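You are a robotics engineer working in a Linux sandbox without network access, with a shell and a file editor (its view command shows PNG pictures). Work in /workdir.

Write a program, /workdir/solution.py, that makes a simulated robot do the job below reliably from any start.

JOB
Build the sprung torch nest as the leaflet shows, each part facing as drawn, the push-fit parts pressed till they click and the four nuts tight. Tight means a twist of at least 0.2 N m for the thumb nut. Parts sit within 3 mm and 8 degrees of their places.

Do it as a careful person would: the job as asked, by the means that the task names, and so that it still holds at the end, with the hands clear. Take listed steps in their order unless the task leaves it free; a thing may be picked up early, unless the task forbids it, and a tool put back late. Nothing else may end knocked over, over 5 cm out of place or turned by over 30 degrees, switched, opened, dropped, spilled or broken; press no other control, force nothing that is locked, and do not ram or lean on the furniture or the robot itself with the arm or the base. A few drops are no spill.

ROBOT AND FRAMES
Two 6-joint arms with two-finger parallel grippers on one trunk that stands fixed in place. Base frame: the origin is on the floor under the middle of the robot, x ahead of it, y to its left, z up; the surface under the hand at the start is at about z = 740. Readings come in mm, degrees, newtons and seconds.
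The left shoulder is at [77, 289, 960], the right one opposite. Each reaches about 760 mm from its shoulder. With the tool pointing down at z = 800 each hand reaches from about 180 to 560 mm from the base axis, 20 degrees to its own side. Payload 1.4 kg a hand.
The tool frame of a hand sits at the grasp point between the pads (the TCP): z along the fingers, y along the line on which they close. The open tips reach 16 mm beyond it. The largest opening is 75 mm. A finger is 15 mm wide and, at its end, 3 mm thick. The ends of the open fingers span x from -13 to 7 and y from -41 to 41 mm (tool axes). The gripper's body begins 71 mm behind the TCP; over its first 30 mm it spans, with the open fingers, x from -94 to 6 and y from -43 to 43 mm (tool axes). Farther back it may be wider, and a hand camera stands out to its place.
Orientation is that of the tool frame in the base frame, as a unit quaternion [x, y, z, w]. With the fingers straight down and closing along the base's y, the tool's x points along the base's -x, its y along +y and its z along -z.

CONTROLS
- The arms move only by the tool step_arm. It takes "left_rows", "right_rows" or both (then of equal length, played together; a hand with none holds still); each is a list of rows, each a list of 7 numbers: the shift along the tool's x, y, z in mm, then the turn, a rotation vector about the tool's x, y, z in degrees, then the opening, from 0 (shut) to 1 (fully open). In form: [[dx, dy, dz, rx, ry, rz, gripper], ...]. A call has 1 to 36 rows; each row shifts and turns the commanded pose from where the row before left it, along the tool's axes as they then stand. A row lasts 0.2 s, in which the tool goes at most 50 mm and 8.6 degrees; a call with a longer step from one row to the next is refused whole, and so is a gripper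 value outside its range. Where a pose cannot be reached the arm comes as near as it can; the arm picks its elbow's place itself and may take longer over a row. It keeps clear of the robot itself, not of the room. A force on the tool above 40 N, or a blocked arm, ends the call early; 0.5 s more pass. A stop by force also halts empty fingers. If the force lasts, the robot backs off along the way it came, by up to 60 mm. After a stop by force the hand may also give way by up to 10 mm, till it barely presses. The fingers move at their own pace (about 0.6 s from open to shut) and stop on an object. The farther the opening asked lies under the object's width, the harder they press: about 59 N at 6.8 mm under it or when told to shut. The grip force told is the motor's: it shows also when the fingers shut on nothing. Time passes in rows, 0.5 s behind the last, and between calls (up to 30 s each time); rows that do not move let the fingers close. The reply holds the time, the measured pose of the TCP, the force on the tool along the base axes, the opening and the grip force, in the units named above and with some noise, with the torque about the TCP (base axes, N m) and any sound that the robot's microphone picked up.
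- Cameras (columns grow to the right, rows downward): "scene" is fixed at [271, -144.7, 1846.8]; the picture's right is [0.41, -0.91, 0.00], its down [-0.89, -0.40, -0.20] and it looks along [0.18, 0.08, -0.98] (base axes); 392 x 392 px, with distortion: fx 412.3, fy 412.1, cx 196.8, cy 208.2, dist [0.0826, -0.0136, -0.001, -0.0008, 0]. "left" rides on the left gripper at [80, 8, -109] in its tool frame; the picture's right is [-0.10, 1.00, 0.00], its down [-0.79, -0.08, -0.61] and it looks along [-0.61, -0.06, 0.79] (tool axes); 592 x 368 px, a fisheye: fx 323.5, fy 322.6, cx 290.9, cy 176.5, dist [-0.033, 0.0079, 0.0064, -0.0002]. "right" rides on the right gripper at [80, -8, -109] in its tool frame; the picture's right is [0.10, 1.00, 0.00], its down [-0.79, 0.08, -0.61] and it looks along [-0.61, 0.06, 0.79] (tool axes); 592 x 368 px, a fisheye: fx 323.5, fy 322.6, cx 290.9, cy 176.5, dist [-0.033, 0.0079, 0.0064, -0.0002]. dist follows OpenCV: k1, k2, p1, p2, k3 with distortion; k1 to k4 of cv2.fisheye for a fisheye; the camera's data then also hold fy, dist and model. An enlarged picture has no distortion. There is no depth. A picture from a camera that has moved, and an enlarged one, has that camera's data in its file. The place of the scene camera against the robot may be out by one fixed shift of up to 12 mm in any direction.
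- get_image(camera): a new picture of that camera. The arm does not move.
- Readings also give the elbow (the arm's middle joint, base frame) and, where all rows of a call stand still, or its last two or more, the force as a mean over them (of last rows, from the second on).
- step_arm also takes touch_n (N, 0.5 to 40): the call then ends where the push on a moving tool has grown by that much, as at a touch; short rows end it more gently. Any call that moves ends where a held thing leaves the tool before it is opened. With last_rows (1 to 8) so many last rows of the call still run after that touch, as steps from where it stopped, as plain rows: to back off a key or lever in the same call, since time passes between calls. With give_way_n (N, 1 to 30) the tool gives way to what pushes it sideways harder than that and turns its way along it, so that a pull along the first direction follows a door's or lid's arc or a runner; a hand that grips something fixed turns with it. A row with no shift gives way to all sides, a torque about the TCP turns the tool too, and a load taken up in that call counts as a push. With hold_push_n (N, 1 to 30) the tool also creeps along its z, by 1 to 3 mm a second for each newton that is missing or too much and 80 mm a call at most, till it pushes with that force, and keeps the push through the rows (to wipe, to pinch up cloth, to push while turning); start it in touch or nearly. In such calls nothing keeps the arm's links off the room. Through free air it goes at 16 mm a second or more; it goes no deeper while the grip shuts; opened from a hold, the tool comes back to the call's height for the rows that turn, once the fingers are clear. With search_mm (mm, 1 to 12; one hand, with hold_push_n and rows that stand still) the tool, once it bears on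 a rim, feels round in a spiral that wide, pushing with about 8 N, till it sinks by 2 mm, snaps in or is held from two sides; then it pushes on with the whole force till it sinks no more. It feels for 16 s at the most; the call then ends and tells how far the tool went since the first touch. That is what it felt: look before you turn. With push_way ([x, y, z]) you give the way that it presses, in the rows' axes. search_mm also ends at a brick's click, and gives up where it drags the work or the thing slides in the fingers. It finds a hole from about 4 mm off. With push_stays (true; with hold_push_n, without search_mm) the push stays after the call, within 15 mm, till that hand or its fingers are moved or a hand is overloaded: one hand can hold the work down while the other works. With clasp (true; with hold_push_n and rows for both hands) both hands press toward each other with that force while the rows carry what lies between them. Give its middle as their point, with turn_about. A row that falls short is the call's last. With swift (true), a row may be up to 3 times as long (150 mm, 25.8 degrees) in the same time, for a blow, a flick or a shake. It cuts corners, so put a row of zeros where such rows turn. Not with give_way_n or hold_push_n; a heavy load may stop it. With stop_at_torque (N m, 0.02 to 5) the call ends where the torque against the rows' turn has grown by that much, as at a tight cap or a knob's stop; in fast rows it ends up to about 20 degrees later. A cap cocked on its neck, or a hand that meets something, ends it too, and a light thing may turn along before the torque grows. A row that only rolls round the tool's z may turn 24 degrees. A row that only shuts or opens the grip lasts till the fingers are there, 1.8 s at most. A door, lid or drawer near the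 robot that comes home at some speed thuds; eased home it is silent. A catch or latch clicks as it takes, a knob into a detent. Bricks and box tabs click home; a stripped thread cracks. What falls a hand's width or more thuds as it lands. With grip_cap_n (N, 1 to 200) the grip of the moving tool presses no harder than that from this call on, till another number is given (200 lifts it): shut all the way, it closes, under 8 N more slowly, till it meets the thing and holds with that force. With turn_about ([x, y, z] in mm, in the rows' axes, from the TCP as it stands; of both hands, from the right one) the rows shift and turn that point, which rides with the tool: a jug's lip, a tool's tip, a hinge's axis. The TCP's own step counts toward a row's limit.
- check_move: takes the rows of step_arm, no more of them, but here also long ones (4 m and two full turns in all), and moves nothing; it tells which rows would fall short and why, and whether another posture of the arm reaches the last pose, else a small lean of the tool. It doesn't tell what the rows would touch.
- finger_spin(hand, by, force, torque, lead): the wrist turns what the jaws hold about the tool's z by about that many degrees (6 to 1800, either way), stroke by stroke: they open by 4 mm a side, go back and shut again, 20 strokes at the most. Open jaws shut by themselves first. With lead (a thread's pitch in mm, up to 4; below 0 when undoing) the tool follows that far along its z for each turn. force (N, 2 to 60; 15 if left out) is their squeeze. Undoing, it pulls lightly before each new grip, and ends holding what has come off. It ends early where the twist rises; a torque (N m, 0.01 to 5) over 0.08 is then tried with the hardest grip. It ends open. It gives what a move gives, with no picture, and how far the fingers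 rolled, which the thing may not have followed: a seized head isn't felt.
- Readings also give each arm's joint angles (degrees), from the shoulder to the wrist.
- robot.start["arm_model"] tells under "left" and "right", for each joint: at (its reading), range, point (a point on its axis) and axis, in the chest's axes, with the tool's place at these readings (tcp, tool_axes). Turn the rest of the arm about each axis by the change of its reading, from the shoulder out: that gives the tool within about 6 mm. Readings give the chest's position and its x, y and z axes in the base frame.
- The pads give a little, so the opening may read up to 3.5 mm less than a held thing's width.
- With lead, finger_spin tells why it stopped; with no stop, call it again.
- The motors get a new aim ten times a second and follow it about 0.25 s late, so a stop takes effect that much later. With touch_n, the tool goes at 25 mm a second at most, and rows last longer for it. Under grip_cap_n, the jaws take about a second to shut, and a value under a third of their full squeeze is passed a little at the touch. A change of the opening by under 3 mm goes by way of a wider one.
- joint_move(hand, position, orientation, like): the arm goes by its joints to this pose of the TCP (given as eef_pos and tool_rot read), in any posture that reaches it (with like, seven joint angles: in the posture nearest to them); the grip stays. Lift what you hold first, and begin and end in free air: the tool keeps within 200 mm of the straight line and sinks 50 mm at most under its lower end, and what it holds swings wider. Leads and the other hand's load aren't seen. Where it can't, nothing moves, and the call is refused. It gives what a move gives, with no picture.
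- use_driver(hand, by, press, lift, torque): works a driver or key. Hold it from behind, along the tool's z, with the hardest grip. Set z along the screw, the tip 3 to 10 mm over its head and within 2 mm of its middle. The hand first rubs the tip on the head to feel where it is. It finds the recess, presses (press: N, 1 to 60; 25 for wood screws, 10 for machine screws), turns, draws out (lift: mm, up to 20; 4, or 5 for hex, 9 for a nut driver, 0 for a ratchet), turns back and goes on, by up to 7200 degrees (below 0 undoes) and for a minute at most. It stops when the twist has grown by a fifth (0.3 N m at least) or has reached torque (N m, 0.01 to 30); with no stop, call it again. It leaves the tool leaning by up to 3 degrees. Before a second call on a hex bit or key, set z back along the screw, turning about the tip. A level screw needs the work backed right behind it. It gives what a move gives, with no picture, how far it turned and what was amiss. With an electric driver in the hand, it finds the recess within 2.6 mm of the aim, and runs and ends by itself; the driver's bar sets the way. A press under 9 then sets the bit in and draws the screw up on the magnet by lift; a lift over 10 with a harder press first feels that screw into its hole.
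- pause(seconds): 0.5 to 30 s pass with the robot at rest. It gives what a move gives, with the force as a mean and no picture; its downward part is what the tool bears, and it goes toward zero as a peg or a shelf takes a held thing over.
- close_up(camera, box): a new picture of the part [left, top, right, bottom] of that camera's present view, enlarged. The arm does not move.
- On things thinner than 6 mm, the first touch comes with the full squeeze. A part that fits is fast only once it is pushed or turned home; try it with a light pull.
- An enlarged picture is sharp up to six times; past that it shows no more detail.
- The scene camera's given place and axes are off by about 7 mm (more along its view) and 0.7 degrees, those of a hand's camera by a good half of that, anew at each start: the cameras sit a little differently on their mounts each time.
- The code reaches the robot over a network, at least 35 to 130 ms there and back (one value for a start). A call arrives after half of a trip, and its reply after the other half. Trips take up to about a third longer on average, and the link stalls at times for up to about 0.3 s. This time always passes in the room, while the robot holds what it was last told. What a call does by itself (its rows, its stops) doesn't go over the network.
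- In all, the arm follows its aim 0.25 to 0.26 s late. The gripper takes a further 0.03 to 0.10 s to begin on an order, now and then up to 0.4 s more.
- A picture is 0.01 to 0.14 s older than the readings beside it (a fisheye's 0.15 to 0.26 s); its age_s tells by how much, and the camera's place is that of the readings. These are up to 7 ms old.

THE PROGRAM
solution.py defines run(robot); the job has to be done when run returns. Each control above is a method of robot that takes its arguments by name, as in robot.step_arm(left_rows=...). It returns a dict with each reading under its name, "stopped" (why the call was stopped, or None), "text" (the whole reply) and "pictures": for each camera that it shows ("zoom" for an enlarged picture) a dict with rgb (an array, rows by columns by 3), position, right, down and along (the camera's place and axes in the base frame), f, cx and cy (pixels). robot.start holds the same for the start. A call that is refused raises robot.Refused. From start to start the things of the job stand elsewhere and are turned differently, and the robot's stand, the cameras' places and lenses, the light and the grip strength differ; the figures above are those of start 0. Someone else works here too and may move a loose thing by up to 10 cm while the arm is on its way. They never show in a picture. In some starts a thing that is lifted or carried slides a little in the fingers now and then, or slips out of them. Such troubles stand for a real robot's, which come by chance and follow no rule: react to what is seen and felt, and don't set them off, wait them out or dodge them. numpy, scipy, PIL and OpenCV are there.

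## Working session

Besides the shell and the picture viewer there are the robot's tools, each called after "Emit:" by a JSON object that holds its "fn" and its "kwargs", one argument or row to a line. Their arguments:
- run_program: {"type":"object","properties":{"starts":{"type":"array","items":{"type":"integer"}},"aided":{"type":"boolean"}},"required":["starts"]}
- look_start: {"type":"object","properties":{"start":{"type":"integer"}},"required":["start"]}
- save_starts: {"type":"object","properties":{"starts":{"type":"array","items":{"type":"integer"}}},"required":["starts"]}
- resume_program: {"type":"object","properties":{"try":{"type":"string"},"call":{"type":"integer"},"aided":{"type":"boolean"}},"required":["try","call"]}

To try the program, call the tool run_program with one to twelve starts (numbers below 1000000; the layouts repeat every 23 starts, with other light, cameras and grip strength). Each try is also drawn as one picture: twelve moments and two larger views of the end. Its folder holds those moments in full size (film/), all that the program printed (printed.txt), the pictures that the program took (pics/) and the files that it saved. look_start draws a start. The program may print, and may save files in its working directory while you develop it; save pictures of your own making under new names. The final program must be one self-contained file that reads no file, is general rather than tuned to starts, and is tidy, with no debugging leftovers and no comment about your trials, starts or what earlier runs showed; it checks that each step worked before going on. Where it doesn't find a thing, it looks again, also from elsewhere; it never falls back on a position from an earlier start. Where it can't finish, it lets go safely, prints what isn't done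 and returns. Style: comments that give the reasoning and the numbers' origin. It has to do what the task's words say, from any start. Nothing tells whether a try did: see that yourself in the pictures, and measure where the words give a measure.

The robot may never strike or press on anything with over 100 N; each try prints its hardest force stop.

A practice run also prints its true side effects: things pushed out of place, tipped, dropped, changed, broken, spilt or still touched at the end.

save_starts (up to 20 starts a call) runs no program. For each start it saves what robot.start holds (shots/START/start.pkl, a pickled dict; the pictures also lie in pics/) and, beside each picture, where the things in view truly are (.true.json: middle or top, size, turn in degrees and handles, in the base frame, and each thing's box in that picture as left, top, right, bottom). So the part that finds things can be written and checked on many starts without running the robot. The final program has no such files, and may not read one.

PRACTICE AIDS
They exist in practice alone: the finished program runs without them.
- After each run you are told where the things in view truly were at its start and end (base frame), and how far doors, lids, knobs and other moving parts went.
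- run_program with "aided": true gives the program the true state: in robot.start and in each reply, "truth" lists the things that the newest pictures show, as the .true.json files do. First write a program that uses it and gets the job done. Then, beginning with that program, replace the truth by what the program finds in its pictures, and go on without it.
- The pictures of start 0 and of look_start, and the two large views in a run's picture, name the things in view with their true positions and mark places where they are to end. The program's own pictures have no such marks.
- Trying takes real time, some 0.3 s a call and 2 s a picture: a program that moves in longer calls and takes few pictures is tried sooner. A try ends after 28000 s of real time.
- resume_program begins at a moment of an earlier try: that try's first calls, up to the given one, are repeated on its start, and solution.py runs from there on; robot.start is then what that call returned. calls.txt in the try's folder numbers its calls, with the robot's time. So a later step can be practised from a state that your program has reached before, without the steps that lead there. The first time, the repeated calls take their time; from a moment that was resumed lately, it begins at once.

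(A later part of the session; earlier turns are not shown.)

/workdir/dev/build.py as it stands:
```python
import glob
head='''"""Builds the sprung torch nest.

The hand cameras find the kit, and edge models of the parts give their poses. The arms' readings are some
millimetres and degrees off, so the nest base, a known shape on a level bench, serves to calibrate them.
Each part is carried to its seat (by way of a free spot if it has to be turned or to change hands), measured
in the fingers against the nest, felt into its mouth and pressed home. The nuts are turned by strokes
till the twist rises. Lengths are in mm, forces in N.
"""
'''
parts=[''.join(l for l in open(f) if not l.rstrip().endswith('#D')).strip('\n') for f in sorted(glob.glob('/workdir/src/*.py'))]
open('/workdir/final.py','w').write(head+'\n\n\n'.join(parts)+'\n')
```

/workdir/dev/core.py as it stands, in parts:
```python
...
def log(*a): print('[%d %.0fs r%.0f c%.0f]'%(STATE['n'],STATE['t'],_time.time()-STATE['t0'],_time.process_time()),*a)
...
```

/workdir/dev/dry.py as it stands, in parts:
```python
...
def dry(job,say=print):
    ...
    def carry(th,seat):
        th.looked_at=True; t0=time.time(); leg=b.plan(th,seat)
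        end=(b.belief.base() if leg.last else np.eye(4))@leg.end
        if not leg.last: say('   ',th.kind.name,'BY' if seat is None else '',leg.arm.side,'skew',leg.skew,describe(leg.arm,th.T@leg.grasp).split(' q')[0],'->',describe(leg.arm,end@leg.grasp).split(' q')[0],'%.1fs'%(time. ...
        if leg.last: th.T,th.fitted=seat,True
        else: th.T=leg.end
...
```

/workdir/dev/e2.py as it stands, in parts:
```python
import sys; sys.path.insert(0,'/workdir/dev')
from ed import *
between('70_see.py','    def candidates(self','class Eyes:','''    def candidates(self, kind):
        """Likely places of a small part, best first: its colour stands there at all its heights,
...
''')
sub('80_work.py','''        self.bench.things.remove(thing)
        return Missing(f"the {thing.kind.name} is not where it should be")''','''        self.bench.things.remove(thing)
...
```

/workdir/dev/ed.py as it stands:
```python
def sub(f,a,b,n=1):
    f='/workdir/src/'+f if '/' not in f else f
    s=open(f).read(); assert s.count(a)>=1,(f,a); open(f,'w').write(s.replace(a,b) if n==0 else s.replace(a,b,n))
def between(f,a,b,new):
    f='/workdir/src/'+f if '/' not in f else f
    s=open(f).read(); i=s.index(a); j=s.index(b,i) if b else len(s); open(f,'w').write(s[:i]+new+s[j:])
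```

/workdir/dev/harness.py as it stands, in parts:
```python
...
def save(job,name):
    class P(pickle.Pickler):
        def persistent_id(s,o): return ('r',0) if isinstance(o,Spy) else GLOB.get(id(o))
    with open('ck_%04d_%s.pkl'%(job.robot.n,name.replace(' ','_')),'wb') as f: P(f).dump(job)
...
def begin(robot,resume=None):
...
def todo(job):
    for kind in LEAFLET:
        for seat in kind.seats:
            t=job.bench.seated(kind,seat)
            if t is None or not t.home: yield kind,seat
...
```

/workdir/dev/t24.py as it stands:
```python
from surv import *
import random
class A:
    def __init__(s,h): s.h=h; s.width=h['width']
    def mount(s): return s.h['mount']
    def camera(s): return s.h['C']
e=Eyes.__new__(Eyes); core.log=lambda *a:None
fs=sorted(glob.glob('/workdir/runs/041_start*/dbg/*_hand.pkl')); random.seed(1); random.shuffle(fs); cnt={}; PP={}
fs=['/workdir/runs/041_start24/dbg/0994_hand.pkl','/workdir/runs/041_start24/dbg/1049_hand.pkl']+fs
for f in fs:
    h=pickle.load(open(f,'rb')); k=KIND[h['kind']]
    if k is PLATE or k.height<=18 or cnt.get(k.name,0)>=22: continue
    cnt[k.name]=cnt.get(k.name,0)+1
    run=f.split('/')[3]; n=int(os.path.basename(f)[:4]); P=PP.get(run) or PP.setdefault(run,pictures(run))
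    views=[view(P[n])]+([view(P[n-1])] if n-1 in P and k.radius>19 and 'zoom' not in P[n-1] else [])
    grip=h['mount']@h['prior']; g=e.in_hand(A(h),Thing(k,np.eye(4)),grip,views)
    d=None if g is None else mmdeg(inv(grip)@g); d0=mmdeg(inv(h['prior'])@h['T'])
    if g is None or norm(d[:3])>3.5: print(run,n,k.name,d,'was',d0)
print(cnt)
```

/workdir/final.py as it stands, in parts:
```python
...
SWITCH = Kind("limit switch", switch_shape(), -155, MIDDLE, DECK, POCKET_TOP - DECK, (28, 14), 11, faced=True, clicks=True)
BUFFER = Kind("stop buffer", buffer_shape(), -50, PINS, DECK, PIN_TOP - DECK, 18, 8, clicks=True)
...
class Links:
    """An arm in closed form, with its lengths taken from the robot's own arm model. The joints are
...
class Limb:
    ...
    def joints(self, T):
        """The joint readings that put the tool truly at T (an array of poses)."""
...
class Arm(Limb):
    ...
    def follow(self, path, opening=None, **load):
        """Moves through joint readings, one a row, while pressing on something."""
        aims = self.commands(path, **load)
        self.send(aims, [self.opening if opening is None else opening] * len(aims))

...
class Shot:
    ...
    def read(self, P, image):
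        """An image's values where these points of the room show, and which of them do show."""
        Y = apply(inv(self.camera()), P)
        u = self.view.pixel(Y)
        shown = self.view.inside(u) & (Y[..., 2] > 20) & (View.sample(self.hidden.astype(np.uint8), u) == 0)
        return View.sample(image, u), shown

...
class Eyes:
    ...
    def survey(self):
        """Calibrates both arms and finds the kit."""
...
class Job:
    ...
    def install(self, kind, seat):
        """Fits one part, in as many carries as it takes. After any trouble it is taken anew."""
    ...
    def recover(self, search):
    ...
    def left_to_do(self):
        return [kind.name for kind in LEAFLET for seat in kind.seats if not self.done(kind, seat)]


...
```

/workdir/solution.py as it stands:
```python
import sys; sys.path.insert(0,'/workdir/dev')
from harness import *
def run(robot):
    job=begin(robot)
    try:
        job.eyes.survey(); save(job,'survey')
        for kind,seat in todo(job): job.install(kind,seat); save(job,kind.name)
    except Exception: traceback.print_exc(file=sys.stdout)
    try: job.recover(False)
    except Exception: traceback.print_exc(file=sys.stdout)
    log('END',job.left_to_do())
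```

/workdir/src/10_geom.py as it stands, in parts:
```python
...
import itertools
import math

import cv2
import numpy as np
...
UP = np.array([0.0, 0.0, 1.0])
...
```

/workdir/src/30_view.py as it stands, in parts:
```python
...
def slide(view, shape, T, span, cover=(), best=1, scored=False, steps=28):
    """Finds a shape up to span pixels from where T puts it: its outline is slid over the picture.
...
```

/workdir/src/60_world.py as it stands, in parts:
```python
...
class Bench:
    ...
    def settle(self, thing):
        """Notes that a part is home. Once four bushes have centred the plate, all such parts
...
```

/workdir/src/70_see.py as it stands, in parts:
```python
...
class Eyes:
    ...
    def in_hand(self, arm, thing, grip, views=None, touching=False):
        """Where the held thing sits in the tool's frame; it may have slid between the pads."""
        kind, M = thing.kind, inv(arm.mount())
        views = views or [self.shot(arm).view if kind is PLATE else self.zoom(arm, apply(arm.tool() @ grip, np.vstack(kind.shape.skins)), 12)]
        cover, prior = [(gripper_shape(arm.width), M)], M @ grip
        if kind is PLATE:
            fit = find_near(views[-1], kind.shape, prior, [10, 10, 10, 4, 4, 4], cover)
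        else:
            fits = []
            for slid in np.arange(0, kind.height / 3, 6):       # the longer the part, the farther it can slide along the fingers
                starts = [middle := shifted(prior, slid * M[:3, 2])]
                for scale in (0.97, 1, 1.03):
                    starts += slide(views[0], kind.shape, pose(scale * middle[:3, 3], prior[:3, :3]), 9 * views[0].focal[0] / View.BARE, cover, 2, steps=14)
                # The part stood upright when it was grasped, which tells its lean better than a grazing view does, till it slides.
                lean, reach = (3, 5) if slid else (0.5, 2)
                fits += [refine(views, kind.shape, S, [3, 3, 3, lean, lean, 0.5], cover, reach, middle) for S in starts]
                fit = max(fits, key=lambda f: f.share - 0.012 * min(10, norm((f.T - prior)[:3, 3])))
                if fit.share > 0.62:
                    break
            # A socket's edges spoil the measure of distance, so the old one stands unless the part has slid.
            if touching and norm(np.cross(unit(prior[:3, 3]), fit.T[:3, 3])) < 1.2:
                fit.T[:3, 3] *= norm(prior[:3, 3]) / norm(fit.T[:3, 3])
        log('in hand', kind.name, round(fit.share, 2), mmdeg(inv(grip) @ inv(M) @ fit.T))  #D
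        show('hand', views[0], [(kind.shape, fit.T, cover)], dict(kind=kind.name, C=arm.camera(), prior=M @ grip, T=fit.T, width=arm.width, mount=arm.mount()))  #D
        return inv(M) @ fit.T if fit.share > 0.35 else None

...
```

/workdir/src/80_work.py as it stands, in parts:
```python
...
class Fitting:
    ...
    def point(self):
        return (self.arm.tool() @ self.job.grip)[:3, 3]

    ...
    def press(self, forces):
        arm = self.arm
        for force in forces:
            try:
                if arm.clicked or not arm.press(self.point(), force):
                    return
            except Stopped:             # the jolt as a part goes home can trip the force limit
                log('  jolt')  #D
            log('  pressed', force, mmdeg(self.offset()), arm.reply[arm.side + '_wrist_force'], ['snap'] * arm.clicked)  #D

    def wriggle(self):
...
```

View /workdir/v/a.png

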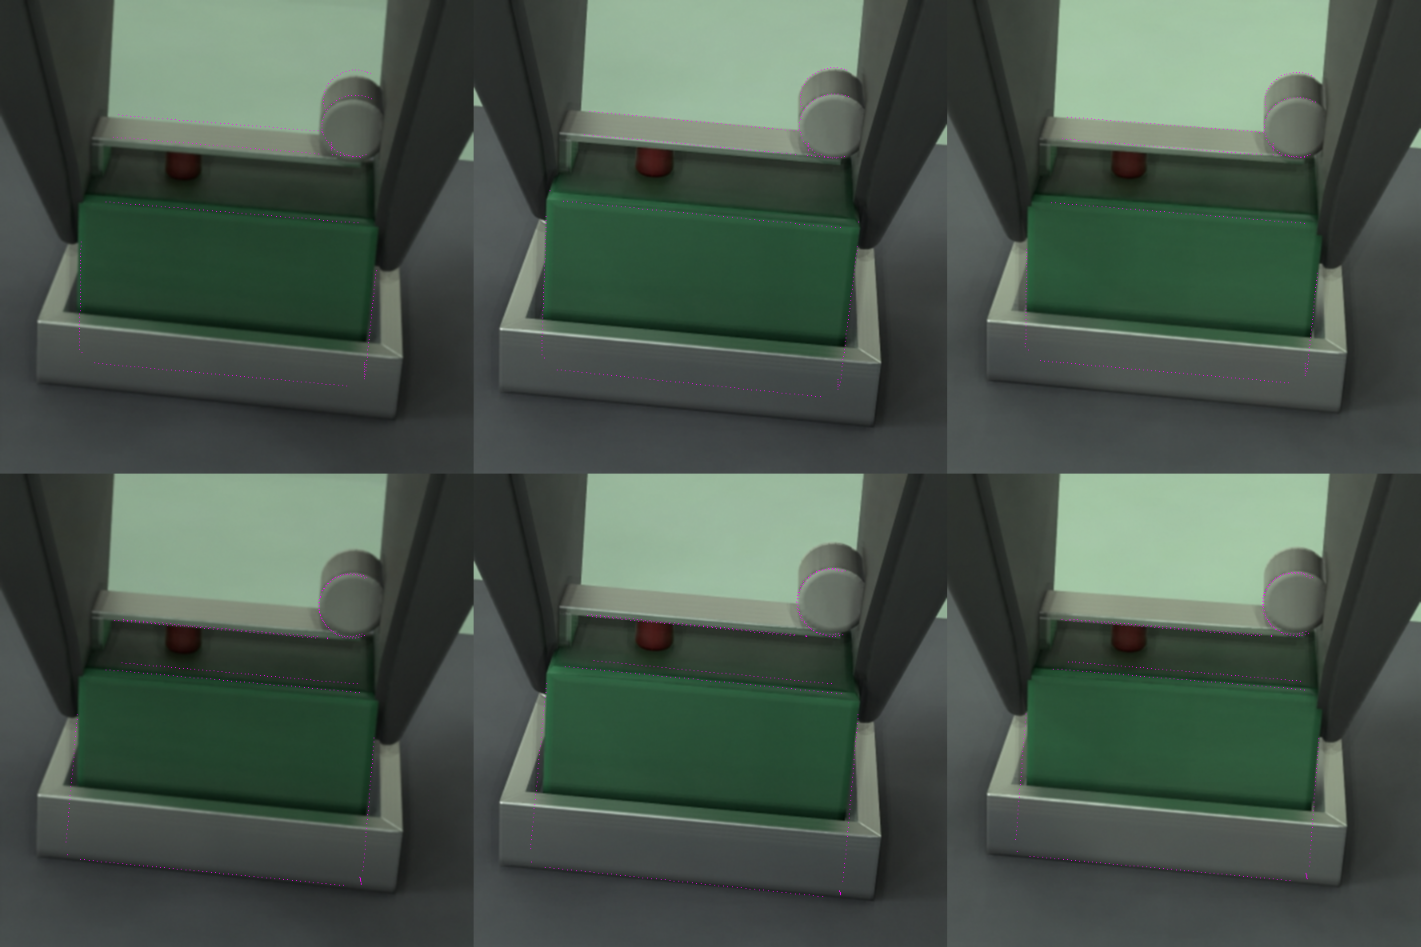

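```bash
cd /workdir/dev; python3 - <<'EOF'
from ed import *
sub('70_see.py',"""                # The part stood upright when it was grasped, which tells its lean better than a grazing view does, till it slides.
                lean, reach = (3, 5) if slid else (0.5, 2)
""","""                # The part stood upright when it was grasped, which tells its lean better than a grazing view does.
                # Only the tube is long enough to show the lean that comes with a slide.
                lean, reach = (3, 5) if slid and kind is TUBE else (0.5, 2)
""")
sub('dry.py',"if leg.last: th.T,th.fitted=seat,True","if leg.last: th.T,th.fitted=seat.copy(),True; b.settle(th)")
sub('/workdir/dev/dry.py',"xxx","xxx") if 0 else 0
EOF
python3 - <<'EOF'
import sys; sys.path.insert(0,'/workdir/dev')
from ed import *
sub('/workdir/dev/dry.py',"if leg.last: th.T,th.fitted=seat,True","if leg.last: th.T,th.fitted=seat.copy(),True; b.settle(th)")
EOF
grep -n "kind is TUBE else (0.5" ../src/70_see.py; (timeout 500 python3 dry.py 0 > /tmp/d0.txt 2>&1 &) ; timeout 500 python3 t24.py | grep -v tube; sleep 100; cat /tmp/d0.txt | cut -c1-150
```

```text
404:                lean, reach = (3, 5) if slid and kind is TUBE else (0.5, 2)
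041_start25 148 limit switch [ 2.7  1.   3.4  0.1 -0.7  0.8] was [ 2.7  1.   3.4  0.1 -0.7  0.8]
== 016_start0 [ 566.31 -116.97]
[0 0s r4 c5]   way guide bush [ 764. -384.] 5.5 6.9 ring 6.0
    blue spring  left skew 0 (424,176) h-20 t10 -> (425,125) h-20 t10 1.7s
    plate  left skew 0 (645,124) h-7 t40 -> (372,106) h-60 t40 0.6s
    guide bush  left skew 0 (510,161) h-20 t18 -> (448,126) h-20 t18 1.9s
    guide bush  right skew 5 (756,-379) h-30 t54 -> (492,20) h30 t54 5.8s
carries 23 25s
== 016_start2 [585.69 -61.78]
[0 0s r26 c28]   way sensor [ 724. -120.] inf inf tube 4.7
    tube BY right skew 0 (715,-178) h10 t53 -> (295,67) h60 t53 1.5s
[0 0s r28 c30]   way sensor [ 724. -120.] 37.7 2.7 sensor 2.7
    sensor BY right skew 24 (715,-124) h-0 t53 -> (329,-134) h90 t53 0.9s
[0 0s r32 c34]   way thumb nut [684.  20.] inf 5.9 thumb nut 5.9
    thumb nut BY left skew 5 (679,28) h-60 t54 -> (566,252) h-10 t54 2.7s
    limit switch  right skew 0 (685,-320) h-0 t40 -> (468,-149) h-10 t40 1.7s
    stop buffer  left skew 0 (528,305) h90 t40 -> (470,-46) h-40 t40 1.9s
    blue spring  left skew 0 (352,184) h-20 t10 -> (425,125) h-20 t10 1.9s
    plate  left skew 0 (697,153) h-2 t45 -> (445,144) h50 t45 0.9s
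    sensor  right skew 0 (325,-125) h-0 t10 -> (325,-125) h140 t10 1.7s
carries 27 33s
== 016_start6 [551.99 -74.52]
[0 0s r59 c61]   way sensor [692. -20.] inf 6.3 sensor 6.3
    sensor BY left skew -30 (682,-24) h-0 t56 -> (465,201) h-30 t56 1.7s
    limit switch  left skew 0 (428,285) h90 t40 -> (443,99) h10 t40 1.3s
    red spring  left skew 0 (731,188) h-0 t53 -> (441,103) h-20 t53 1.8s
    blue spring  left skew 0 (545,137) h-20 t25 -> (422,102) h-30 t25 2.0s
    blue spring  left skew 0 (338,193) h-20 t18 -> (398,101) h-30 t18 1.8s
    plate  left skew 0 (642,166) h-0 t35 -> (369,74) h10 t35 0.8s
    sensor  left skew 0 (475,200) h60 t10 -> (425,100) h20 t10 2.0s
    tube  right skew 0 (484,-328) h20 t10 -> (475,-300) h-60 t10 2.2s
carries 27 30s
== 016_start10 [528.63 -56.88]
[0 0s r90 c93]   way stop buffer [660. -68.] 3.1 7.1 tube 3.0
    stop buffer  right skew 5 (652,-65) h-20 t50 -> (419,93) h50 t50 2.0s
    blue spring  left skew 0 (420,240) h-0 t10 -> (425,100) h-20 t10 2.2s
    guide bush  right skew 0 (651,-390) h-50 t45 -> (542,-349) h-10 t45 2.0s
    guide bush  right skew 0 (735,-298) h10 t53 -> (393,19) h40 t53 4.7s
    sensor  right skew 0 (592,-276) h-0 t25 -> (569,-276) h-40 t25 2.4s
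    tube  right skew 0 (654,-122) h20 t40 -> (569,-247) h-30 t40 2.4s
carries 25 40s
== 015_start3 [ 572.06 -150.28]
[0 0s r132 c140]   way guide bush [668. -76.] inf 3.0 guide bush 3.0
    guide bush BY right skew 0 (663,-82) h50 t45 -> (467,-349) h-10 t45 1.7s
    stop buffer  left skew 0 (488,220) h-10 t10 -> (450,50) h-30 t10 1.7s
    plate  left skew 0 (651,141) h4 t40 -> (372,106) h-60 t40 1.1s
    thumb nut  right skew 0 (712,-377) h-20 t50 -> (566,-348) h-10 t50 3.9s
    tube  right skew 0 (677,-208) h30 t45 -> (568,-346) h-30 t45 2.0s
carries 24 27s
== 015_start9 [ 599.63 -115.15]
[0 0s r158 c168]   way thumb nut [ 708. -196.] inf 4.3 thumb nut 4.3
    thumb nut BY right skew 0 (701,-197) h10 t40 -> (493,-349) h-10 t40 1.6s
    stop buffer  left skew 0 (400,140) h-20 t10 -> (400,100) h-30 t10 1.6s
    red spring  left skew 0 (550,220) h-0 t35 -> (420,127) h-20 t35 1.6s
    blue spring  left skew 0 (348,156) h-30 t10 -> (400,100) h-30 t10 1.7s
    plate  left skew 0 (684,121) h-0 t45 -> (342,74) h10 t45 0.8s
    sensor  left skew 0 (520,152) h-90 t10 -> (300,75) h-100 t10 1.8s
    tube  right skew 0 (575,-412) h-40 t40 -> (521,-295) h-50 t40 2.5s
carries 25 27sTraceback (most recent call last):
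  File "<stdin>", line 8, in <module>
  File "/workdir/dev/ed.py", line 3, in sub
    s=open(f).read(); assert s.count(a)>=1,(f,a); open(f,'w').write(s.replace(a,b) if n==0 else s.replace(a,b,n))
      ~~~~^^^
FileNotFoundError: [Errno 2] No such file or directory: '/workdir/src/dry.py'
```

```bash
cd /workdir; cat > dev/full.py <<'EOF'
import sys; sys.path.insert(0,'/workdir/dev')
from harness import *
def run(robot):
    job=begin(robot); kind=SWITCH
    try:
        job.eyes.survey(); save(job,'survey')
        for kind,seat in todo(job):
            if os.path.exists('/workdir/abort'): break
            job.install(kind,seat); save(job,kind.name)
    except Trouble: traceback.print_exc(file=sys.stdout)
    except Exception:
        traceback.print_exc(file=sys.stdout)
        if kind in (SWITCH,BUFFER): open('/workdir/abort','w')
    try: job.recover(False)
    except Exception: traceback.print_exc(file=sys.stdout)
    log('END',job.left_to_do())
EOF
rm -f abort; cp dev/full.py solution.py; python3 dev/build.py; python3 -m pyflakes final.py 2>&1 | head; python3 -c "import ast;ast.parse(open('final.py').read())"; wc -l final.py; pkill -f dry.py
```

```text
python3.13: No module named pyflakes
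2121 final.py
Traceback (most recent call last):
  File "<string>", line 1, in <module>
    import ast;ast.parse(open('final.py').read())
               ~~~~~~~~~^^^^^^^^^^^^^^^^^^^^^^^^^
    return compile(source, filename, mode, flags,
                   _feature_version=feature_version, optimize=optimize)
  File "<unknown>", line 1823
    def wriggle(self):
IndentationError: expected an indented block after 'except' statement on line 1821
```

```bash
cd /workdir/dev; python3 - <<'EOF'
from ed import *
sub('10_geom.py',"import math\n","import math\nfrom contextlib import suppress\n")
sub('80_work.py',"""            try:
                if arm.clicked or not arm.press(self.point(), force):
                    return
            except Stopped:             # the jolt as a part goes home can trip the force limit
                log('  jolt')  #D
""","""            with suppress(Stopped):     # the jolt as a part goes home can trip the force limit
                if arm.clicked or not arm.press(self.point(), force):
                    return
""")
sub('80_work.py',"""            try:
                arm.press(self.point(), force)
                arm.follow(np.clip(arm.joints(np.array(swings)), Links.LOW, Links.HIGH), force=-force * UP)
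            except Stopped:             # the jolt as it slides home
                log('  jolt')  #D
""","""            with suppress(Stopped):     # the jolt as it slides home
                arm.press(self.point(), force)
                arm.follow(np.clip(arm.joints(np.array(swings)), Links.LOW, Links.HIGH), force=-force * UP)
""")
EOF
cd ..; python3 dev/build.py; cat > dev/undef.py <<'EOF'
import ast,builtins,symtable,sys
src=open('/workdir/final.py').read(); top=symtable.symtable(src,'f','exec')
G={s.get_name() for s in top.get_symbols() if s.is_assigned() or s.is_imported() or s.is_namespace()}
used=set()
def walk(t):
    for s in t.get_symbols():
        if s.is_referenced() and (s.is_global() or t is top):
            used.add(s.get_name())
            if s.get_name() not in G and not hasattr(builtins,s.get_name()): print('undefined',s.get_name(),'in',t.get_name())
        if t.get_type()==symtable.SymbolTableType.FUNCTION and s.is_assigned() and not s.is_referenced() and s.get_name()!='_' and not any(c.lookup(s.get_name()) for c in t.get_children() if s.get_name() in c.get_identifiers()): print('unused local',s.get_name(),'in',t.get_name())
    for c in t.get_children(): walk(c)
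walk(top); print('unused globals',G-used)
tree=ast.parse(src); attrs={n.attr for n in ast.walk(tree) if isinstance(n,ast.Attribute) and isinstance(n.ctx,ast.Load)}
stored={n.attr for n in ast.walk(tree) if isinstance(n,ast.Attribute) and isinstance(n.ctx,ast.Store)}
meth={f.name for c in ast.walk(tree) if isinstance(c,ast.ClassDef) for f in c.body if isinstance(f,ast.FunctionDef)}
cv={t.id for c in ast.walk(tree) if isinstance(c,ast.ClassDef) for a in c.body if isinstance(a,ast.Assign) for t in ast.walk(a) if isinstance(t,ast.Name) and isinstance(t.ctx,ast.Store)}
print('never read',(stored|meth|cv)-attrs)
import numpy as np,cv2,math,itertools,copy
print('never set',{a for a in attrs-stored-meth-cv if not any(hasattr(m,a) for m in(np,np.ndarray,np.linalg,cv2,math,itertools,list,dict,str,copy))})
EOF
python3 dev/undef.py
```

```text
unused local a in sleeve
unused local thick in hand_points
unused local across in hand_points
unused local y in hand_points
unused local t in __init__
unused local fetch in __init__
unused local Y in refine
unused local mid in slide
unused local k in creep
unused local cost in plan_strokes
unused local r in route
unused local z in route
unused local P in layer
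unused local least in candidates
unused local shot in colour_match
unused local C in cover
unused local cover in find_nest
unused local arm in calibrate
unused local lean in in_hand
unused local reach in in_hand
unused local a in notches
unused local P in wriggle
unused local T in wriggle
unused globals {'run'}
never read {'y'}
never set {'as_matrix', 'step_arm', 'equations', 'Refused', 'close_up', 'start', 'from_quat', 'from_matrix', 'get_image', 'pause', 'as_rotvec'}
```

Emit:
{"fn": "run_program", "kwargs": {
  "starts": [46,47,48,49,50,51,52,53,54,55,56,57]
}}

```text
start 46: the program ran to its end; ended at 2343 s after 1334 calls; force stops 0; side effects: none; picture: runs/042_start46/film.png
truly, at the start (base frame, mm): nest base middle [568.0, -118.0, 779.0], turned -15.0 degrees; die spring middle [494.0, 36.0, 755.0], turned 37.0 degrees; die spring middle [428.0, 33.0, 755.0], turned 30.0 degrees; die spring middle [441.0, 253.0, 755.0], turned -19.0 degrees; die spring middle [423.0, 174.0, 755.0], turned -50.0 degrees; nest plate middle [652.0, 125.0, 751.0], turned 83.0 degrees; guide bush middle [513.0, 157.0, 748.0], turned 137.0 degrees; guide bush middle [323.0, -301.0, 748.0], turned 117.0 degrees; guide bush middle [358.0, -47.0, 748.0], turned -50.0 degrees; guide bush middle [769.0, -387.0, 748.0], turned 160.0 degrees; limit switch middle [364.0, -171.0, 755.0], turned 149.0 degrees; stop buffer middle [352.0, 53.0, 753.0], turned -92.0 degrees; stop buffer middle [562.0, 9.0, 753.0], turned -65.0 degrees; thumb nut middle [476.0, -345.0, 747.0], turned 3.0 degrees; thumb nut middle [689.0, -297.0, 747.0], turned -32.0 degrees; thumb nut middle [498.0, -293.0, 747.0], turned 167.0 degrees
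truly, at the end (base frame, mm): nest base middle [568.0, -118.0, 779.0], turned -16.0 degrees; die spring middle [475.0, -128.0, 773.0], turned 21.0 degrees; die spring middle [642.0, -173.0, 773.0], turned 3.0 degrees; die spring middle [494.0, -62.0, 773.0], turned -145.0 degrees; nest plate middle [568.0, -118.0, 798.0], turned -16.0 degrees; guide bush middle [660.0, -108.0, 796.0], turned 99.0 degrees; guide bush middle [642.0, -174.0, 796.0], turned -151.0 degrees; guide bush middle [494.0, -62.0, 796.0], turned -172.0 degrees; thumb nut middle [494.0, -62.0, 811.0], turned -120.0 degrees; thumb nut middle [660.0, -108.0, 811.0], turned -30.0 degrees; thumb nut middle [476.0, -128.0, 811.0], turned 122.0 degrees; thumb nut middle [641.0, -174.0, 811.0], turned 130.0 degrees; sensor unit middle [566.0, -122.0, 805.0], turned -15.0 degrees; nest ring middle [618.0, -132.0, 805.0], turned 59.0 degrees; holder tube middle [517.0, -104.0, 852.0], turned -16.0 degrees; sealing washer middle [490.0, 405.0, 744.0], turned -90.0 degrees

start 47: the program ran to its end; ended at 2328 s after 1280 calls; force stops 0; side effects: none; picture: runs/042_start47/film.png
truly, at the start (base frame, mm): nest base middle [543.0, -113.0, 779.0], turned -91.0 degrees; die spring middle [379.0, 61.0, 755.0], turned -97.0 degrees; die spring middle [646.0, -22.0, 755.0], turned -93.0 degrees; die spring middle [551.0, 169.0, 755.0], turned -172.0 degrees; die spring middle [402.0, -20.0, 755.0], turned 103.0 degrees; nest plate middle [659.0, 138.0, 751.0], turned -91.0 degrees; guide bush middle [391.0, -169.0, 748.0], turned 155.0 degrees; guide bush middle [447.0, -108.0, 748.0], turned -63.0 degrees; guide bush middle [401.0, -348.0, 748.0], turned 88.0 degrees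; guide bush middle [447.0, -319.0, 748.0], turned -106.0 degrees; limit switch middle [457.0, 220.0, 755.0], turned 74.0 degrees; stop buffer middle [448.0, 123.0, 753.0], turned 162.0 degrees; stop buffer middle [455.0, 31.0, 753.0], turned 102.0 degrees; thumb nut middle [652.0, -421.0, 747.0], turned 158.0 degrees; thumb nut middle [290.0, -274.0, 747.0], turned -134.0 degrees; thumb nut middle [459.0, -259.0, 747.0], turned 179.0 degrees
truly, at the end (base frame, mm): nest base middle [543.0, -113.0, 779.0], turned -91.0 degrees; die spring middle [510.0, -27.0, 773.0], turned -117.0 degrees; die spring middle [576.0, -199.0, 773.0], turned -104.0 degrees; die spring middle [507.0, -199.0, 773.0], turned 73.0 degrees; nest plate middle [543.0, -113.0, 798.0], turned -91.0 degrees; guide bush middle [508.0, -198.0, 796.0], turned 143.0 degrees; guide bush middle [510.0, -27.0, 796.0], turned -66.0 degrees; guide bush middle [578.0, -28.0, 796.0], turned 147.0 degrees; guide bush middle [576.0, -199.0, 796.0], turned -97.0 degrees; limit switch middle [543.0, -113.0, 773.0], turned -91.0 degrees; stop buffer middle [543.0, -165.0, 771.0], turned 141.0 degrees; stop buffer middle [544.0, -61.0, 771.0], turned 92.0 degrees; thumb nut middle [576.0, -199.0, 811.0], turned 172.0 degrees; thumb nut middle [578.0, -27.0, 811.0], turned -32.0 degrees; thumb nut middle [510.0, -27.0, 811.0], turned 139.0 degrees; thumb nut middle [508.0, -198.0, 811.0], turned 113.0 degrees

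start 48: the program ran to its end; ended at 2036 s after 1158 calls; force stops 0; side effects: none; picture: runs/042_start48/film.png
truly, at the start (base frame, mm): nest base middle [600.0, -55.0, 779.0], turned -90.0 degrees; die spring middle [476.0, 158.0, 755.0], turned 128.0 degrees; die spring middle [414.0, 82.0, 755.0], turned 54.0 degrees; die spring middle [602.0, 124.0, 755.0], turned 35.0 degrees; die spring middle [362.0, 192.0, 755.0], turned -140.0 degrees; nest plate middle [718.0, 162.0, 751.0], turned -91.0 degrees; guide bush middle [379.0, -41.0, 748.0], turned 30.0 degrees; guide bush middle [526.0, -268.0, 748.0], turned -60.0 degrees; guide bush middle [516.0, -214.0, 748.0], turned 134.0 degrees; guide bush middle [429.0, -87.0, 748.0], turned -149.0 degrees; limit switch middle [714.0, -315.0, 755.0], turned -64.0 degrees; stop buffer middle [543.0, 318.0, 753.0], turned 13.0 degrees; stop buffer middle [561.0, 181.0, 753.0], turned 88.0 degrees; thumb nut middle [428.0, -212.0, 747.0], turned 143.0 degrees; thumb nut middle [702.0, 28.0, 747.0], turned -10.0 degrees; thumb nut middle [484.0, 36.0, 747.0], turned -34.0 degrees
truly, at the end (base frame, mm): nest base middle [600.0, -55.0, 779.0], turned -90.0 degrees; die spring middle [634.0, 31.0, 773.0], turned 127.0 degrees; die spring middle [565.0, -141.0, 773.0], turned 24.0 degrees; die spring middle [566.0, 32.0, 773.0], turned 24.0 degrees; nest plate middle [599.0, -55.0, 798.0], turned -90.0 degrees; guide bush middle [634.0, 31.0, 796.0], turned 32.0 degrees; guide bush middle [633.0, -141.0, 796.0], turned -41.0 degrees; guide bush middle [565.0, -141.0, 796.0], turned 143.0 degrees; guide bush middle [566.0, 31.0, 796.0], turned -134.0 degrees; stop buffer middle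 [600.0, -107.0, 771.0], turned -117.0 degrees; thumb nut middle [566.0, -141.0, 811.0], turned 154.0 degrees; thumb nut middle [702.0, 28.0, 747.0], turned -10.0 degrees; thumb nut middle [566.0, 31.0, 811.0], turned -85.0 degrees; thumb nut middle [634.0, -141.0, 811.0], turned 76.0 degrees; sensor unit middle [310.0, -116.0, 749.0], turned -69.0 degrees; nest ring middle [693.0, -242.0, 749.0], turned 94.0 degrees

start 49: the program ran to its end; ended at 2156 s after 1218 calls; force stops 0; side effects: none; picture: runs/042_start49/film.png
truly, at the start (base frame, mm): nest base middle [573.0, -147.0, 779.0], turned -94.0 degrees; die spring middle [441.0, 141.0, 755.0], turned -16.0 degrees; die spring middle [518.0, 76.0, 755.0], turned -9.0 degrees; die spring middle [359.0, 38.0, 755.0], turned 78.0 degrees; die spring middle [459.0, -20.0, 755.0], turned -89.0 degrees; nest plate middle [656.0, 145.0, 751.0], turned 94.0 degrees; guide bush middle [383.0, -89.0, 748.0], turned -55.0 degrees; guide bush middle [667.0, -75.0, 748.0], turned -80.0 degrees; guide bush middle [335.0, -464.0, 748.0], turned -103.0 degrees; guide bush middle [393.0, -408.0, 748.0], turned 130.0 degrees; limit switch middle [285.0, -31.0, 755.0], turned 89.0 degrees; stop buffer middle [489.0, 221.0, 753.0], turned -111.0 degrees; stop buffer middle [622.0, 2.0, 753.0], turned 86.0 degrees; thumb nut middle [535.0, -407.0, 747.0], turned 64.0 degrees; thumb nut middle [373.0, -325.0, 747.0], turned 83.0 degrees; thumb nut middle [728.0, -379.0, 747.0], turned 20.0 degrees
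truly, at the end (base frame, mm): nest base middle [572.0, -147.0, 779.0], turned -94.0 degrees; die spring middle [613.0, -64.0, 773.0], turned -41.0 degrees; die spring middle [600.0, -236.0, 773.0], turned -43.0 degrees; die spring middle [545.0, -59.0, 773.0], turned 52.0 degrees; die spring middle [532.0, -231.0, 773.0], turned -114.0 degrees; nest plate middle [572.0, -147.0, 798.0], turned -94.0 degrees; guide bush middle [545.0, -59.0, 796.0], turned -62.0 degrees; guide bush middle [532.0, -231.0, 796.0], turned -128.0 degrees; guide bush middle [613.0, -64.0, 796.0], turned 10.0 degrees; guide bush middle [599.0, -236.0, 796.0], turned 152.0 degrees; limit switch middle [572.0, -147.0, 773.0], turned -94.0 degrees; stop buffer middle [568.0, -199.0, 771.0], turned -156.0 degrees; thumb nut middle [600.0, -236.0, 811.0], turned 72.0 degrees; thumb nut middle [532.0, -230.0, 811.0], turned 35.0 degrees; thumb nut middle [613.0, -64.0, 811.0], turned -6.0 degrees; thumb nut middle [545.0, -59.0, 811.0], turned 121.0 degrees

start 50: the program ran to its end; ended at 2557 s after 1382 calls; force stops 0; side effects: none; picture: runs/042_start50/film.png
truly, at the start (base frame, mm): nest base middle [564.0, -64.0, 779.0], turned -97.0 degrees; die spring middle [570.0, 102.0, 755.0], turned 162.0 degrees; die spring middle [335.0, -61.0, 755.0], turned -17.0 degrees; die spring middle [400.0, -32.0, 755.0], turned 158.0 degrees; die spring middle [488.0, 102.0, 755.0], turned -151.0 degrees; nest plate middle [622.0, 235.0, 751.0], turned 92.0 degrees; guide bush middle [358.0, -135.0, 748.0], turned -156.0 degrees; guide bush middle [674.0, -207.0, 748.0], turned 54.0 degrees; guide bush middle [667.0, 13.0, 748.0], turned 169.0 degrees; guide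 bush middle [450.0, -250.0, 748.0], turned 113.0 degrees; limit switch middle [448.0, -126.0, 755.0], turned 58.0 degrees; stop buffer middle [378.0, 173.0, 753.0], turned 164.0 degrees; stop buffer middle [393.0, 16.0, 753.0], turned -16.0 degrees; thumb nut middle [432.0, -325.0, 747.0], turned 92.0 degrees; thumb nut middle [546.0, -220.0, 747.0], turned 44.0 degrees; thumb nut middle [623.0, -269.0, 747.0], turned 143.0 degrees
truly, at the end (base frame, mm): nest base middle [563.0, -64.0, 779.0], turned -98.0 degrees; die spring middle [541.0, 26.0, 773.0], turned 142.0 degrees; die spring middle [518.0, -145.0, 773.0], turned -45.0 degrees; die spring middle [609.0, 16.0, 773.0], turned 170.0 degrees; nest plate middle [563.0, -65.0, 798.0], turned -98.0 degrees; guide bush middle [541.0, 25.0, 796.0], turned -145.0 degrees; guide bush middle [585.0, -154.0, 796.0], turned 53.0 degrees; guide bush middle [608.0, 16.0, 796.0], turned 145.0 degrees; guide bush middle [518.0, -145.0, 796.0], turned 114.0 degrees; stop buffer middle [570.0, -13.0, 771.0], turned -24.0 degrees; thumb nut middle [586.0, -154.0, 811.0], turned 63.0 degrees; thumb nut middle [541.0, 25.0, 811.0], turned 7.0 degrees; thumb nut middle [518.0, -145.0, 811.0], turned 105.0 degrees; thumb nut middle [608.0, 16.0, 811.0], turned -153.0 degrees; sensor unit middle [559.0, -64.0, 805.0], turned -97.0 degrees; nest ring middle [556.0, -116.0, 805.0], turned -141.0 degrees

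start 51: the program ran to its end; ended at 2568 s after 1433 calls; force stops 0; side effects: none; picture: runs/042_start51/film.png
truly, at the start (base frame, mm): nest base middle [532.0, -78.0, 779.0], turned -90.0 degrees; die spring middle [338.0, -10.0, 755.0], turned 102.0 degrees; die spring middle [533.0, 212.0, 755.0], turned -20.0 degrees; die spring middle [403.0, -183.0, 755.0], turned 40.0 degrees; die spring middle [293.0, 9.0, 755.0], turned 136.0 degrees; nest plate middle [639.0, 202.0, 751.0], turned 71.0 degrees; guide bush middle [423.0, -12.0, 748.0], turned 15.0 degrees; guide bush middle [588.0, -315.0, 748.0], turned 91.0 degrees; guide bush middle [499.0, -271.0, 748.0], turned -134.0 degrees; guide bush middle [682.0, -279.0, 748.0], turned 123.0 degrees; limit switch middle [690.0, -97.0, 755.0], turned -53.0 degrees; stop buffer middle [401.0, 49.0, 753.0], turned -160.0 degrees; stop buffer middle [465.0, 144.0, 753.0], turned -125.0 degrees; thumb nut middle [465.0, -346.0, 747.0], turned -161.0 degrees; thumb nut middle [371.0, -331.0, 747.0], turned 81.0 degrees; thumb nut middle [317.0, -242.0, 747.0], turned -136.0 degrees
truly, at the end (base frame, mm): nest base middle [532.0, -78.0, 779.0], turned -91.0 degrees; die spring middle [499.0, 9.0, 773.0], turned 111.0 degrees; die spring middle [497.0, -164.0, 773.0], turned 105.0 degrees; nest plate middle [532.0, -78.0, 798.0], turned -91.0 degrees; guide bush middle [499.0, 8.0, 796.0], turned 11.0 degrees; guide bush middle [565.0, -164.0, 796.0], turned 159.0 degrees; guide bush middle [497.0, -164.0, 796.0], turned -118.0 degrees; guide bush middle [567.0, 8.0, 796.0], turned -179.0 degrees; thumb nut middle [497.0, -163.0, 811.0], turned 177.0 degrees; thumb nut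 middle [565.0, -164.0, 811.0], turned 52.0 degrees; thumb nut middle [567.0, 8.0, 812.0], turned 128.0 degrees; thumb nut middle [499.0, 9.0, 811.0], turned 158.0 degrees; sensor unit middle [454.0, 228.0, 749.0], turned -111.0 degrees; nest ring middle [660.0, -187.0, 749.0], turned -157.0 degrees; holder tube middle [400.0, -421.0, 796.0], turned -95.0 degrees; switch button middle [460.0, 405.0, 747.0], turned -90.0 degrees

start 52: the program ran to its end; ended at 2206 s after 1214 calls; force stops 0; side effects: none; picture: runs/042_start52/film.png
truly, at the start (base frame, mm): nest base middle [561.0, -76.0, 779.0], turned -87.0 degrees; die spring middle [745.0, 186.0, 755.0], turned -100.0 degrees; die spring middle [349.0, 189.0, 755.0], turned -160.0 degrees; die spring middle [359.0, 28.0, 755.0], turned 108.0 degrees; die spring middle [555.0, 133.0, 755.0], turned 57.0 degrees; nest plate middle [658.0, 165.0, 751.0], turned -90.0 degrees; guide bush middle [363.0, -124.0, 748.0], turned -23.0 degrees; guide bush middle [600.0, -366.0, 748.0], turned -115.0 degrees; guide bush middle [333.0, -46.0, 748.0], turned -68.0 degrees; guide bush middle [429.0, -121.0, 748.0], turned -41.0 degrees; limit switch middle [445.0, 297.0, 755.0], turned 51.0 degrees; stop buffer middle [409.0, 46.0, 753.0], turned -18.0 degrees; stop buffer middle [441.0, -19.0, 753.0], turned 112.0 degrees; thumb nut middle [626.0, -264.0, 747.0], turned 116.0 degrees; thumb nut middle [302.0, -184.0, 747.0], turned 42.0 degrees; thumb nut middle [327.0, -365.0, 747.0], turned -81.0 degrees
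truly, at the end (base frame, mm): nest base middle [561.0, -76.0, 779.0], turned -87.0 degrees; die spring middle [591.0, 11.0, 773.0], turned -117.0 degrees; die spring middle [523.0, 8.0, 773.0], turned 91.0 degrees; die spring middle [530.0, -164.0, 773.0], turned 20.0 degrees; nest plate middle [561.0, -76.0, 798.0], turned -87.0 degrees; guide bush middle [530.0, -164.0, 796.0], turned -42.0 degrees; guide bush middle [591.0, 11.0, 796.0], turned -84.0 degrees; guide bush middle [599.0, -161.0, 796.0], turned -108.0 degrees; guide bush middle [523.0, 8.0, 796.0], turned -43.0 degrees; stop buffer middle [563.0, -128.0, 771.0], turned -46.0 degrees; thumb nut middle [531.0, -163.0, 811.0], turned 80.0 degrees; thumb nut middle [599.0, -160.0, 811.0], turned 57.0 degrees; thumb nut middle [591.0, 11.0, 811.0], turned -24.0 degrees; thumb nut middle [523.0, 8.0, 811.0], turned -20.0 degrees; sensor unit middle [556.0, -76.0, 805.0], turned -87.0 degrees; nest ring middle [563.0, -128.0, 805.0], turned 77.0 degrees

start 53: the program ran to its end; ended at 1982 s after 1083 calls; force stops 0; side effects: none; picture: runs/042_start53/film.png
truly, at the start (base frame, mm): nest base middle [526.0, -160.0, 779.0], turned -92.0 degrees; die spring middle [419.0, 56.0, 755.0], turned 105.0 degrees; die spring middle [449.0, -2.0, 755.0], turned -143.0 degrees; die spring middle [465.0, 142.0, 755.0], turned -97.0 degrees; die spring middle [660.0, -90.0, 755.0], turned 65.0 degrees; nest plate middle [640.0, 91.0, 751.0], turned -93.0 degrees; guide bush middle [421.0, -278.0, 748.0], turned -21.0 degrees; guide bush middle [580.0, -457.0, 748.0], turned -105.0 degrees; guide bush middle [486.0, -436.0, 748.0], turned -64.0 degrees; guide bush middle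 [686.0, -184.0, 748.0], turned 122.0 degrees; limit switch middle [372.0, -282.0, 755.0], turned 172.0 degrees; stop buffer middle [520.0, -5.0, 753.0], turned -65.0 degrees; stop buffer middle [415.0, 191.0, 753.0], turned 0.0 degrees; thumb nut middle [396.0, -466.0, 747.0], turned 19.0 degrees; thumb nut middle [302.0, -208.0, 747.0], turned 158.0 degrees; thumb nut middle [632.0, -255.0, 747.0], turned -83.0 degrees
truly, at the end (base frame, mm): nest base middle [526.0, -160.0, 779.0], turned -92.0 degrees; die spring middle [495.0, -73.0, 773.0], turned 92.0 degrees; die spring middle [487.0, -245.0, 773.0], turned -175.0 degrees; die spring middle [564.0, -75.0, 773.0], turned -120.0 degrees; die spring middle [557.0, -248.0, 773.0], turned 53.0 degrees; nest plate middle [526.0, -160.0, 798.0], turned -92.0 degrees; guide bush middle [495.0, -73.0, 796.0], turned 5.0 degrees; guide bush middle [556.0, -247.0, 796.0], turned -98.0 degrees; guide bush middle [488.0, -245.0, 796.0], turned -36.0 degrees; limit switch middle [526.0, -160.0, 773.0], turned -92.0 degrees; stop buffer middle [528.0, -108.0, 771.0], turned -68.0 degrees; stop buffer middle [524.0, -212.0, 771.0], turned -66.0 degrees; thumb nut middle [556.0, -248.0, 811.0], turned 102.0 degrees; thumb nut middle [488.0, -245.0, 811.0], turned 149.0 degrees; thumb nut middle [495.0, -73.0, 811.0], turned -125.0 degrees; thumb nut middle [563.0, -76.0, 811.0], turned 51.0 degrees

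start 54: the program ran to its end; ended at 2146 s after 1169 calls; force stops 1, the hardest at 40 N; side effects: none; picture: runs/042_start54/film.png
truly, at the start (base frame, mm): nest base middle [550.0, -105.0, 779.0], turned -90.0 degrees; die spring middle [642.0, 14.0, 755.0], turned -133.0 degrees; die spring middle [435.0, 256.0, 755.0], turned 128.0 degrees; die spring middle [523.0, 47.0, 755.0], turned -157.0 degrees; die spring middle [533.0, 234.0, 755.0], turned -123.0 degrees; nest plate middle [660.0, 165.0, 751.0], turned 92.0 degrees; guide bush middle [304.0, -184.0, 748.0], turned -36.0 degrees; guide bush middle [409.0, -271.0, 748.0], turned -110.0 degrees; guide bush middle [457.0, -360.0, 748.0], turned 139.0 degrees; guide bush middle [473.0, -296.0, 748.0], turned -115.0 degrees; limit switch middle [405.0, 104.0, 755.0], turned 111.0 degrees; stop buffer middle [479.0, 48.0, 753.0], turned 106.0 degrees; stop buffer middle [411.0, -170.0, 753.0], turned 172.0 degrees; thumb nut middle [662.0, -249.0, 747.0], turned -24.0 degrees; thumb nut middle [460.0, -84.0, 747.0], turned -96.0 degrees; thumb nut middle [464.0, -163.0, 747.0], turned 148.0 degrees
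truly, at the end (base frame, mm): nest base middle [550.0, -105.0, 779.0], turned -90.0 degrees; die spring middle [584.0, -19.0, 773.0], turned -134.0 degrees; die spring middle [517.0, -19.0, 773.0], turned -158.0 degrees; die spring middle [515.0, -191.0, 773.0], turned 179.0 degrees; nest plate middle [550.0, -105.0, 798.0], turned -90.0 degrees; guide bush middle [516.0, -19.0, 796.0], turned -119.0 degrees; guide bush middle [583.0, -191.0, 796.0], turned -112.0 degrees; guide bush middle [584.0, -19.0, 796.0], turned -172.0 degrees; guide bush middle [515.0, -191.0, 796.0], turned -109.0 degrees; stop buffer middle [550.0, -53.0, 771.0], turned 97.0 degrees; thumb nut middle [584.0, -191.0, 811.0], turned -50.0 degrees; thumb nut middle [516.0, -19.0, 811.0], turned -159.0 degrees; thumb nut middle [516.0, -191.0, 811.0], turned 77.0 degrees; thumb nut middle [584.0, -19.0, 811.0], turned 86.0 degrees; sensor unit middle [239.0, 74.0, 749.0], turned -72.0 degrees; nest ring middle [540.0, -289.0, 749.0], turned 21.0 degrees

start 55: the program ran to its end; ended at 2309 s after 1341 calls; force stops 0; side effects: none; picture: runs/042_start55/film.png
truly, at the start (base frame, mm): nest base middle [609.0, -117.0, 779.0], turned -86.0 degrees; die spring middle [514.0, 78.0, 755.0], turned 126.0 degrees; die spring middle [451.0, -9.0, 755.0], turned -82.0 degrees; die spring middle [567.0, 218.0, 755.0], turned -7.0 degrees; die spring middle [361.0, 152.0, 755.0], turned 71.0 degrees; nest plate middle [700.0, 120.0, 751.0], turned -90.0 degrees; guide bush middle [741.0, -441.0, 748.0], turned -8.0 degrees; guide bush middle [374.0, -124.0, 748.0], turned 20.0 degrees; guide bush middle [634.0, -266.0, 748.0], turned -94.0 degrees; guide bush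 middle [445.0, -318.0, 748.0], turned -41.0 degrees; limit switch middle [514.0, 19.0, 755.0], turned 15.0 degrees; stop buffer middle [494.0, -89.0, 753.0], turned -19.0 degrees; stop buffer middle [411.0, 137.0, 753.0], turned 54.0 degrees; thumb nut middle [726.0, -202.0, 747.0], turned 146.0 degrees; thumb nut middle [582.0, -299.0, 747.0], turned -143.0 degrees; thumb nut middle [513.0, -442.0, 747.0], turned 22.0 degrees
truly, at the end (base frame, mm): nest base middle [609.0, -117.0, 779.0], turned -86.0 degrees; die spring middle [569.0, -34.0, 773.0], turned 110.0 degrees; die spring middle [580.0, -205.0, 773.0], turned -107.0 degrees; die spring middle [637.0, -28.0, 773.0], turned -126.0 degrees; die spring middle [649.0, -200.0, 773.0], turned 27.0 degrees; nest plate middle [608.0, -117.0, 798.0], turned -86.0 degrees; guide bush middle [636.0, -29.0, 796.0], turned 56.0 degrees; guide bush middle [568.0, -33.0, 796.0], turned 11.0 degrees; guide bush middle [581.0, -205.0, 796.0], turned -82.0 degrees; guide bush middle [648.0, -200.0, 796.0], turned -26.0 degrees; stop buffer middle [612.0, -169.0, 771.0], turned 18.0 degrees; thumb nut middle [581.0, -205.0, 811.0], turned 97.0 degrees; thumb nut middle [568.0, -34.0, 811.0], turned -161.0 degrees; thumb nut middle [636.0, -29.0, 811.0], turned 125.0 degrees; thumb nut middle [649.0, -200.0, 811.0], turned -94.0 degrees; sensor unit middle [604.0, -117.0, 805.0], turned -86.0 degrees

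start 56: the program ran to its end; ended at 2205 s after 1158 calls; force stops 0; side effects: none; picture: runs/042_start56/film.png
truly, at the start (base frame, mm): nest base middle [539.0, -57.0, 779.0], turned -89.0 degrees; die spring middle [649.0, -15.0, 755.0], turned -32.0 degrees; die spring middle [443.0, -3.0, 755.0], turned -16.0 degrees; die spring middle [383.0, 177.0, 755.0], turned -73.0 degrees; die spring middle [426.0, 238.0, 755.0], turned -53.0 degrees; nest plate middle [629.0, 202.0, 751.0], turned -82.0 degrees; guide bush middle [587.0, -360.0, 748.0], turned -28.0 degrees; guide bush middle [667.0, -396.0, 748.0], turned 162.0 degrees; guide bush middle [407.0, -114.0, 748.0], turned -53.0 degrees; guide bush middle [755.0, -298.0, 748.0], turned 142.0 degrees; limit switch middle [449.0, -280.0, 755.0], turned 128.0 degrees; stop buffer middle [673.0, -68.0, 753.0], turned 93.0 degrees; stop buffer middle [435.0, 65.0, 753.0], turned -154.0 degrees; thumb nut middle [418.0, -202.0, 747.0], turned -129.0 degrees; thumb nut middle [511.0, -245.0, 747.0], turned -9.0 degrees; thumb nut middle [444.0, -65.0, 747.0], turned -66.0 degrees
truly, at the end (base frame, mm): nest base middle [539.0, -57.0, 779.0], turned -89.0 degrees; die spring middle [505.0, -144.0, 773.0], turned -35.0 degrees; die spring middle [504.0, 28.0, 773.0], turned -81.0 degrees; nest plate middle [538.0, -57.0, 798.0], turned -89.0 degrees; guide bush middle [505.0, -143.0, 796.0], turned 1.0 degrees; guide bush middle [573.0, -142.0, 796.0], turned -137.0 degrees; guide bush middle [504.0, 29.0, 796.0], turned -55.0 degrees; guide bush middle [572.0, 29.0, 796.0], turned 153.0 degrees; thumb nut middle [573.0, -143.0, 811.0], turned -129.0 degrees; thumb nut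 middle [505.0, -143.0, 811.0], turned -37.0 degrees; thumb nut middle [504.0, 29.0, 811.0], turned -106.0 degrees; thumb nut middle [572.0, 29.0, 811.0], turned -73.0 degrees; sensor unit middle [534.0, -57.0, 805.0], turned -89.0 degrees; nest ring middle [539.0, -109.0, 805.0], turned -88.0 degrees; holder tube middle [538.0, -5.0, 852.0], turned -90.0 degrees; sealing washer middle [490.0, 405.0, 744.0], turned -90.0 degrees

start 57: the program ran to its end; ended at 2214 s after 1174 calls; force stops 0; side effects: none; picture: runs/042_start57/film.png
truly, at the start (base frame, mm): nest base middle [551.0, -52.0, 779.0], turned -97.0 degrees; die spring middle [444.0, -208.0, 755.0], turned -159.0 degrees; die spring middle [590.0, 309.0, 755.0], turned 91.0 degrees; die spring middle [549.0, -228.0, 755.0], turned 26.0 degrees; die spring middle [412.0, 228.0, 755.0], turned 14.0 degrees; nest plate middle [668.0, 224.0, 751.0], turned -93.0 degrees; guide bush middle [416.0, -71.0, 748.0], turned -18.0 degrees; guide bush middle [614.0, -200.0, 748.0], turned 60.0 degrees; guide bush middle [420.0, -255.0, 748.0], turned -14.0 degrees; guide bush middle [596.0, -273.0, 748.0], turned 48.0 degrees; limit switch middle [538.0, 118.0, 755.0], turned 171.0 degrees; stop buffer middle [433.0, 58.0, 753.0], turned -160.0 degrees; stop buffer middle [322.0, -10.0, 753.0], turned -25.0 degrees; thumb nut middle [319.0, -251.0, 747.0], turned 79.0 degrees; thumb nut middle [368.0, -267.0, 747.0], turned -142.0 degrees; thumb nut middle [677.0, -49.0, 747.0], turned 143.0 degrees
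truly, at the end (base frame, mm): nest base middle [551.0, -52.0, 779.0], turned -97.0 degrees; die spring middle [528.0, 38.0, 773.0], turned -136.0 degrees; die spring middle [574.0, -142.0, 773.0], turned -36.0 degrees; die spring middle [507.0, -133.0, 773.0], turned -54.0 degrees; nest plate middle [551.0, -52.0, 798.0], turned -97.0 degrees; guide bush middle [528.0, 38.0, 796.0], turned -8.0 degrees; guide bush middle [506.0, -133.0, 796.0], turned 69.0 degrees; guide bush middle [596.0, 29.0, 796.0], turned 48.0 degrees; guide bush middle [574.0, -142.0, 796.0], turned 69.0 degrees; thumb nut middle [596.0, 29.0, 811.0], turned 180.0 degrees; thumb nut middle [506.0, -133.0, 811.0], turned -169.0 degrees; thumb nut middle [574.0, -141.0, 811.0], turned 152.0 degrees; thumb nut middle [528.0, 38.0, 811.0], turned -170.0 degrees; sensor unit middle [546.0, -51.0, 805.0], turned -97.0 degrees; nest ring middle [544.0, -103.0, 805.0], turned -104.0 degrees; holder tube middle [557.0, 0.0, 852.0], turned -98.0 degrees
```

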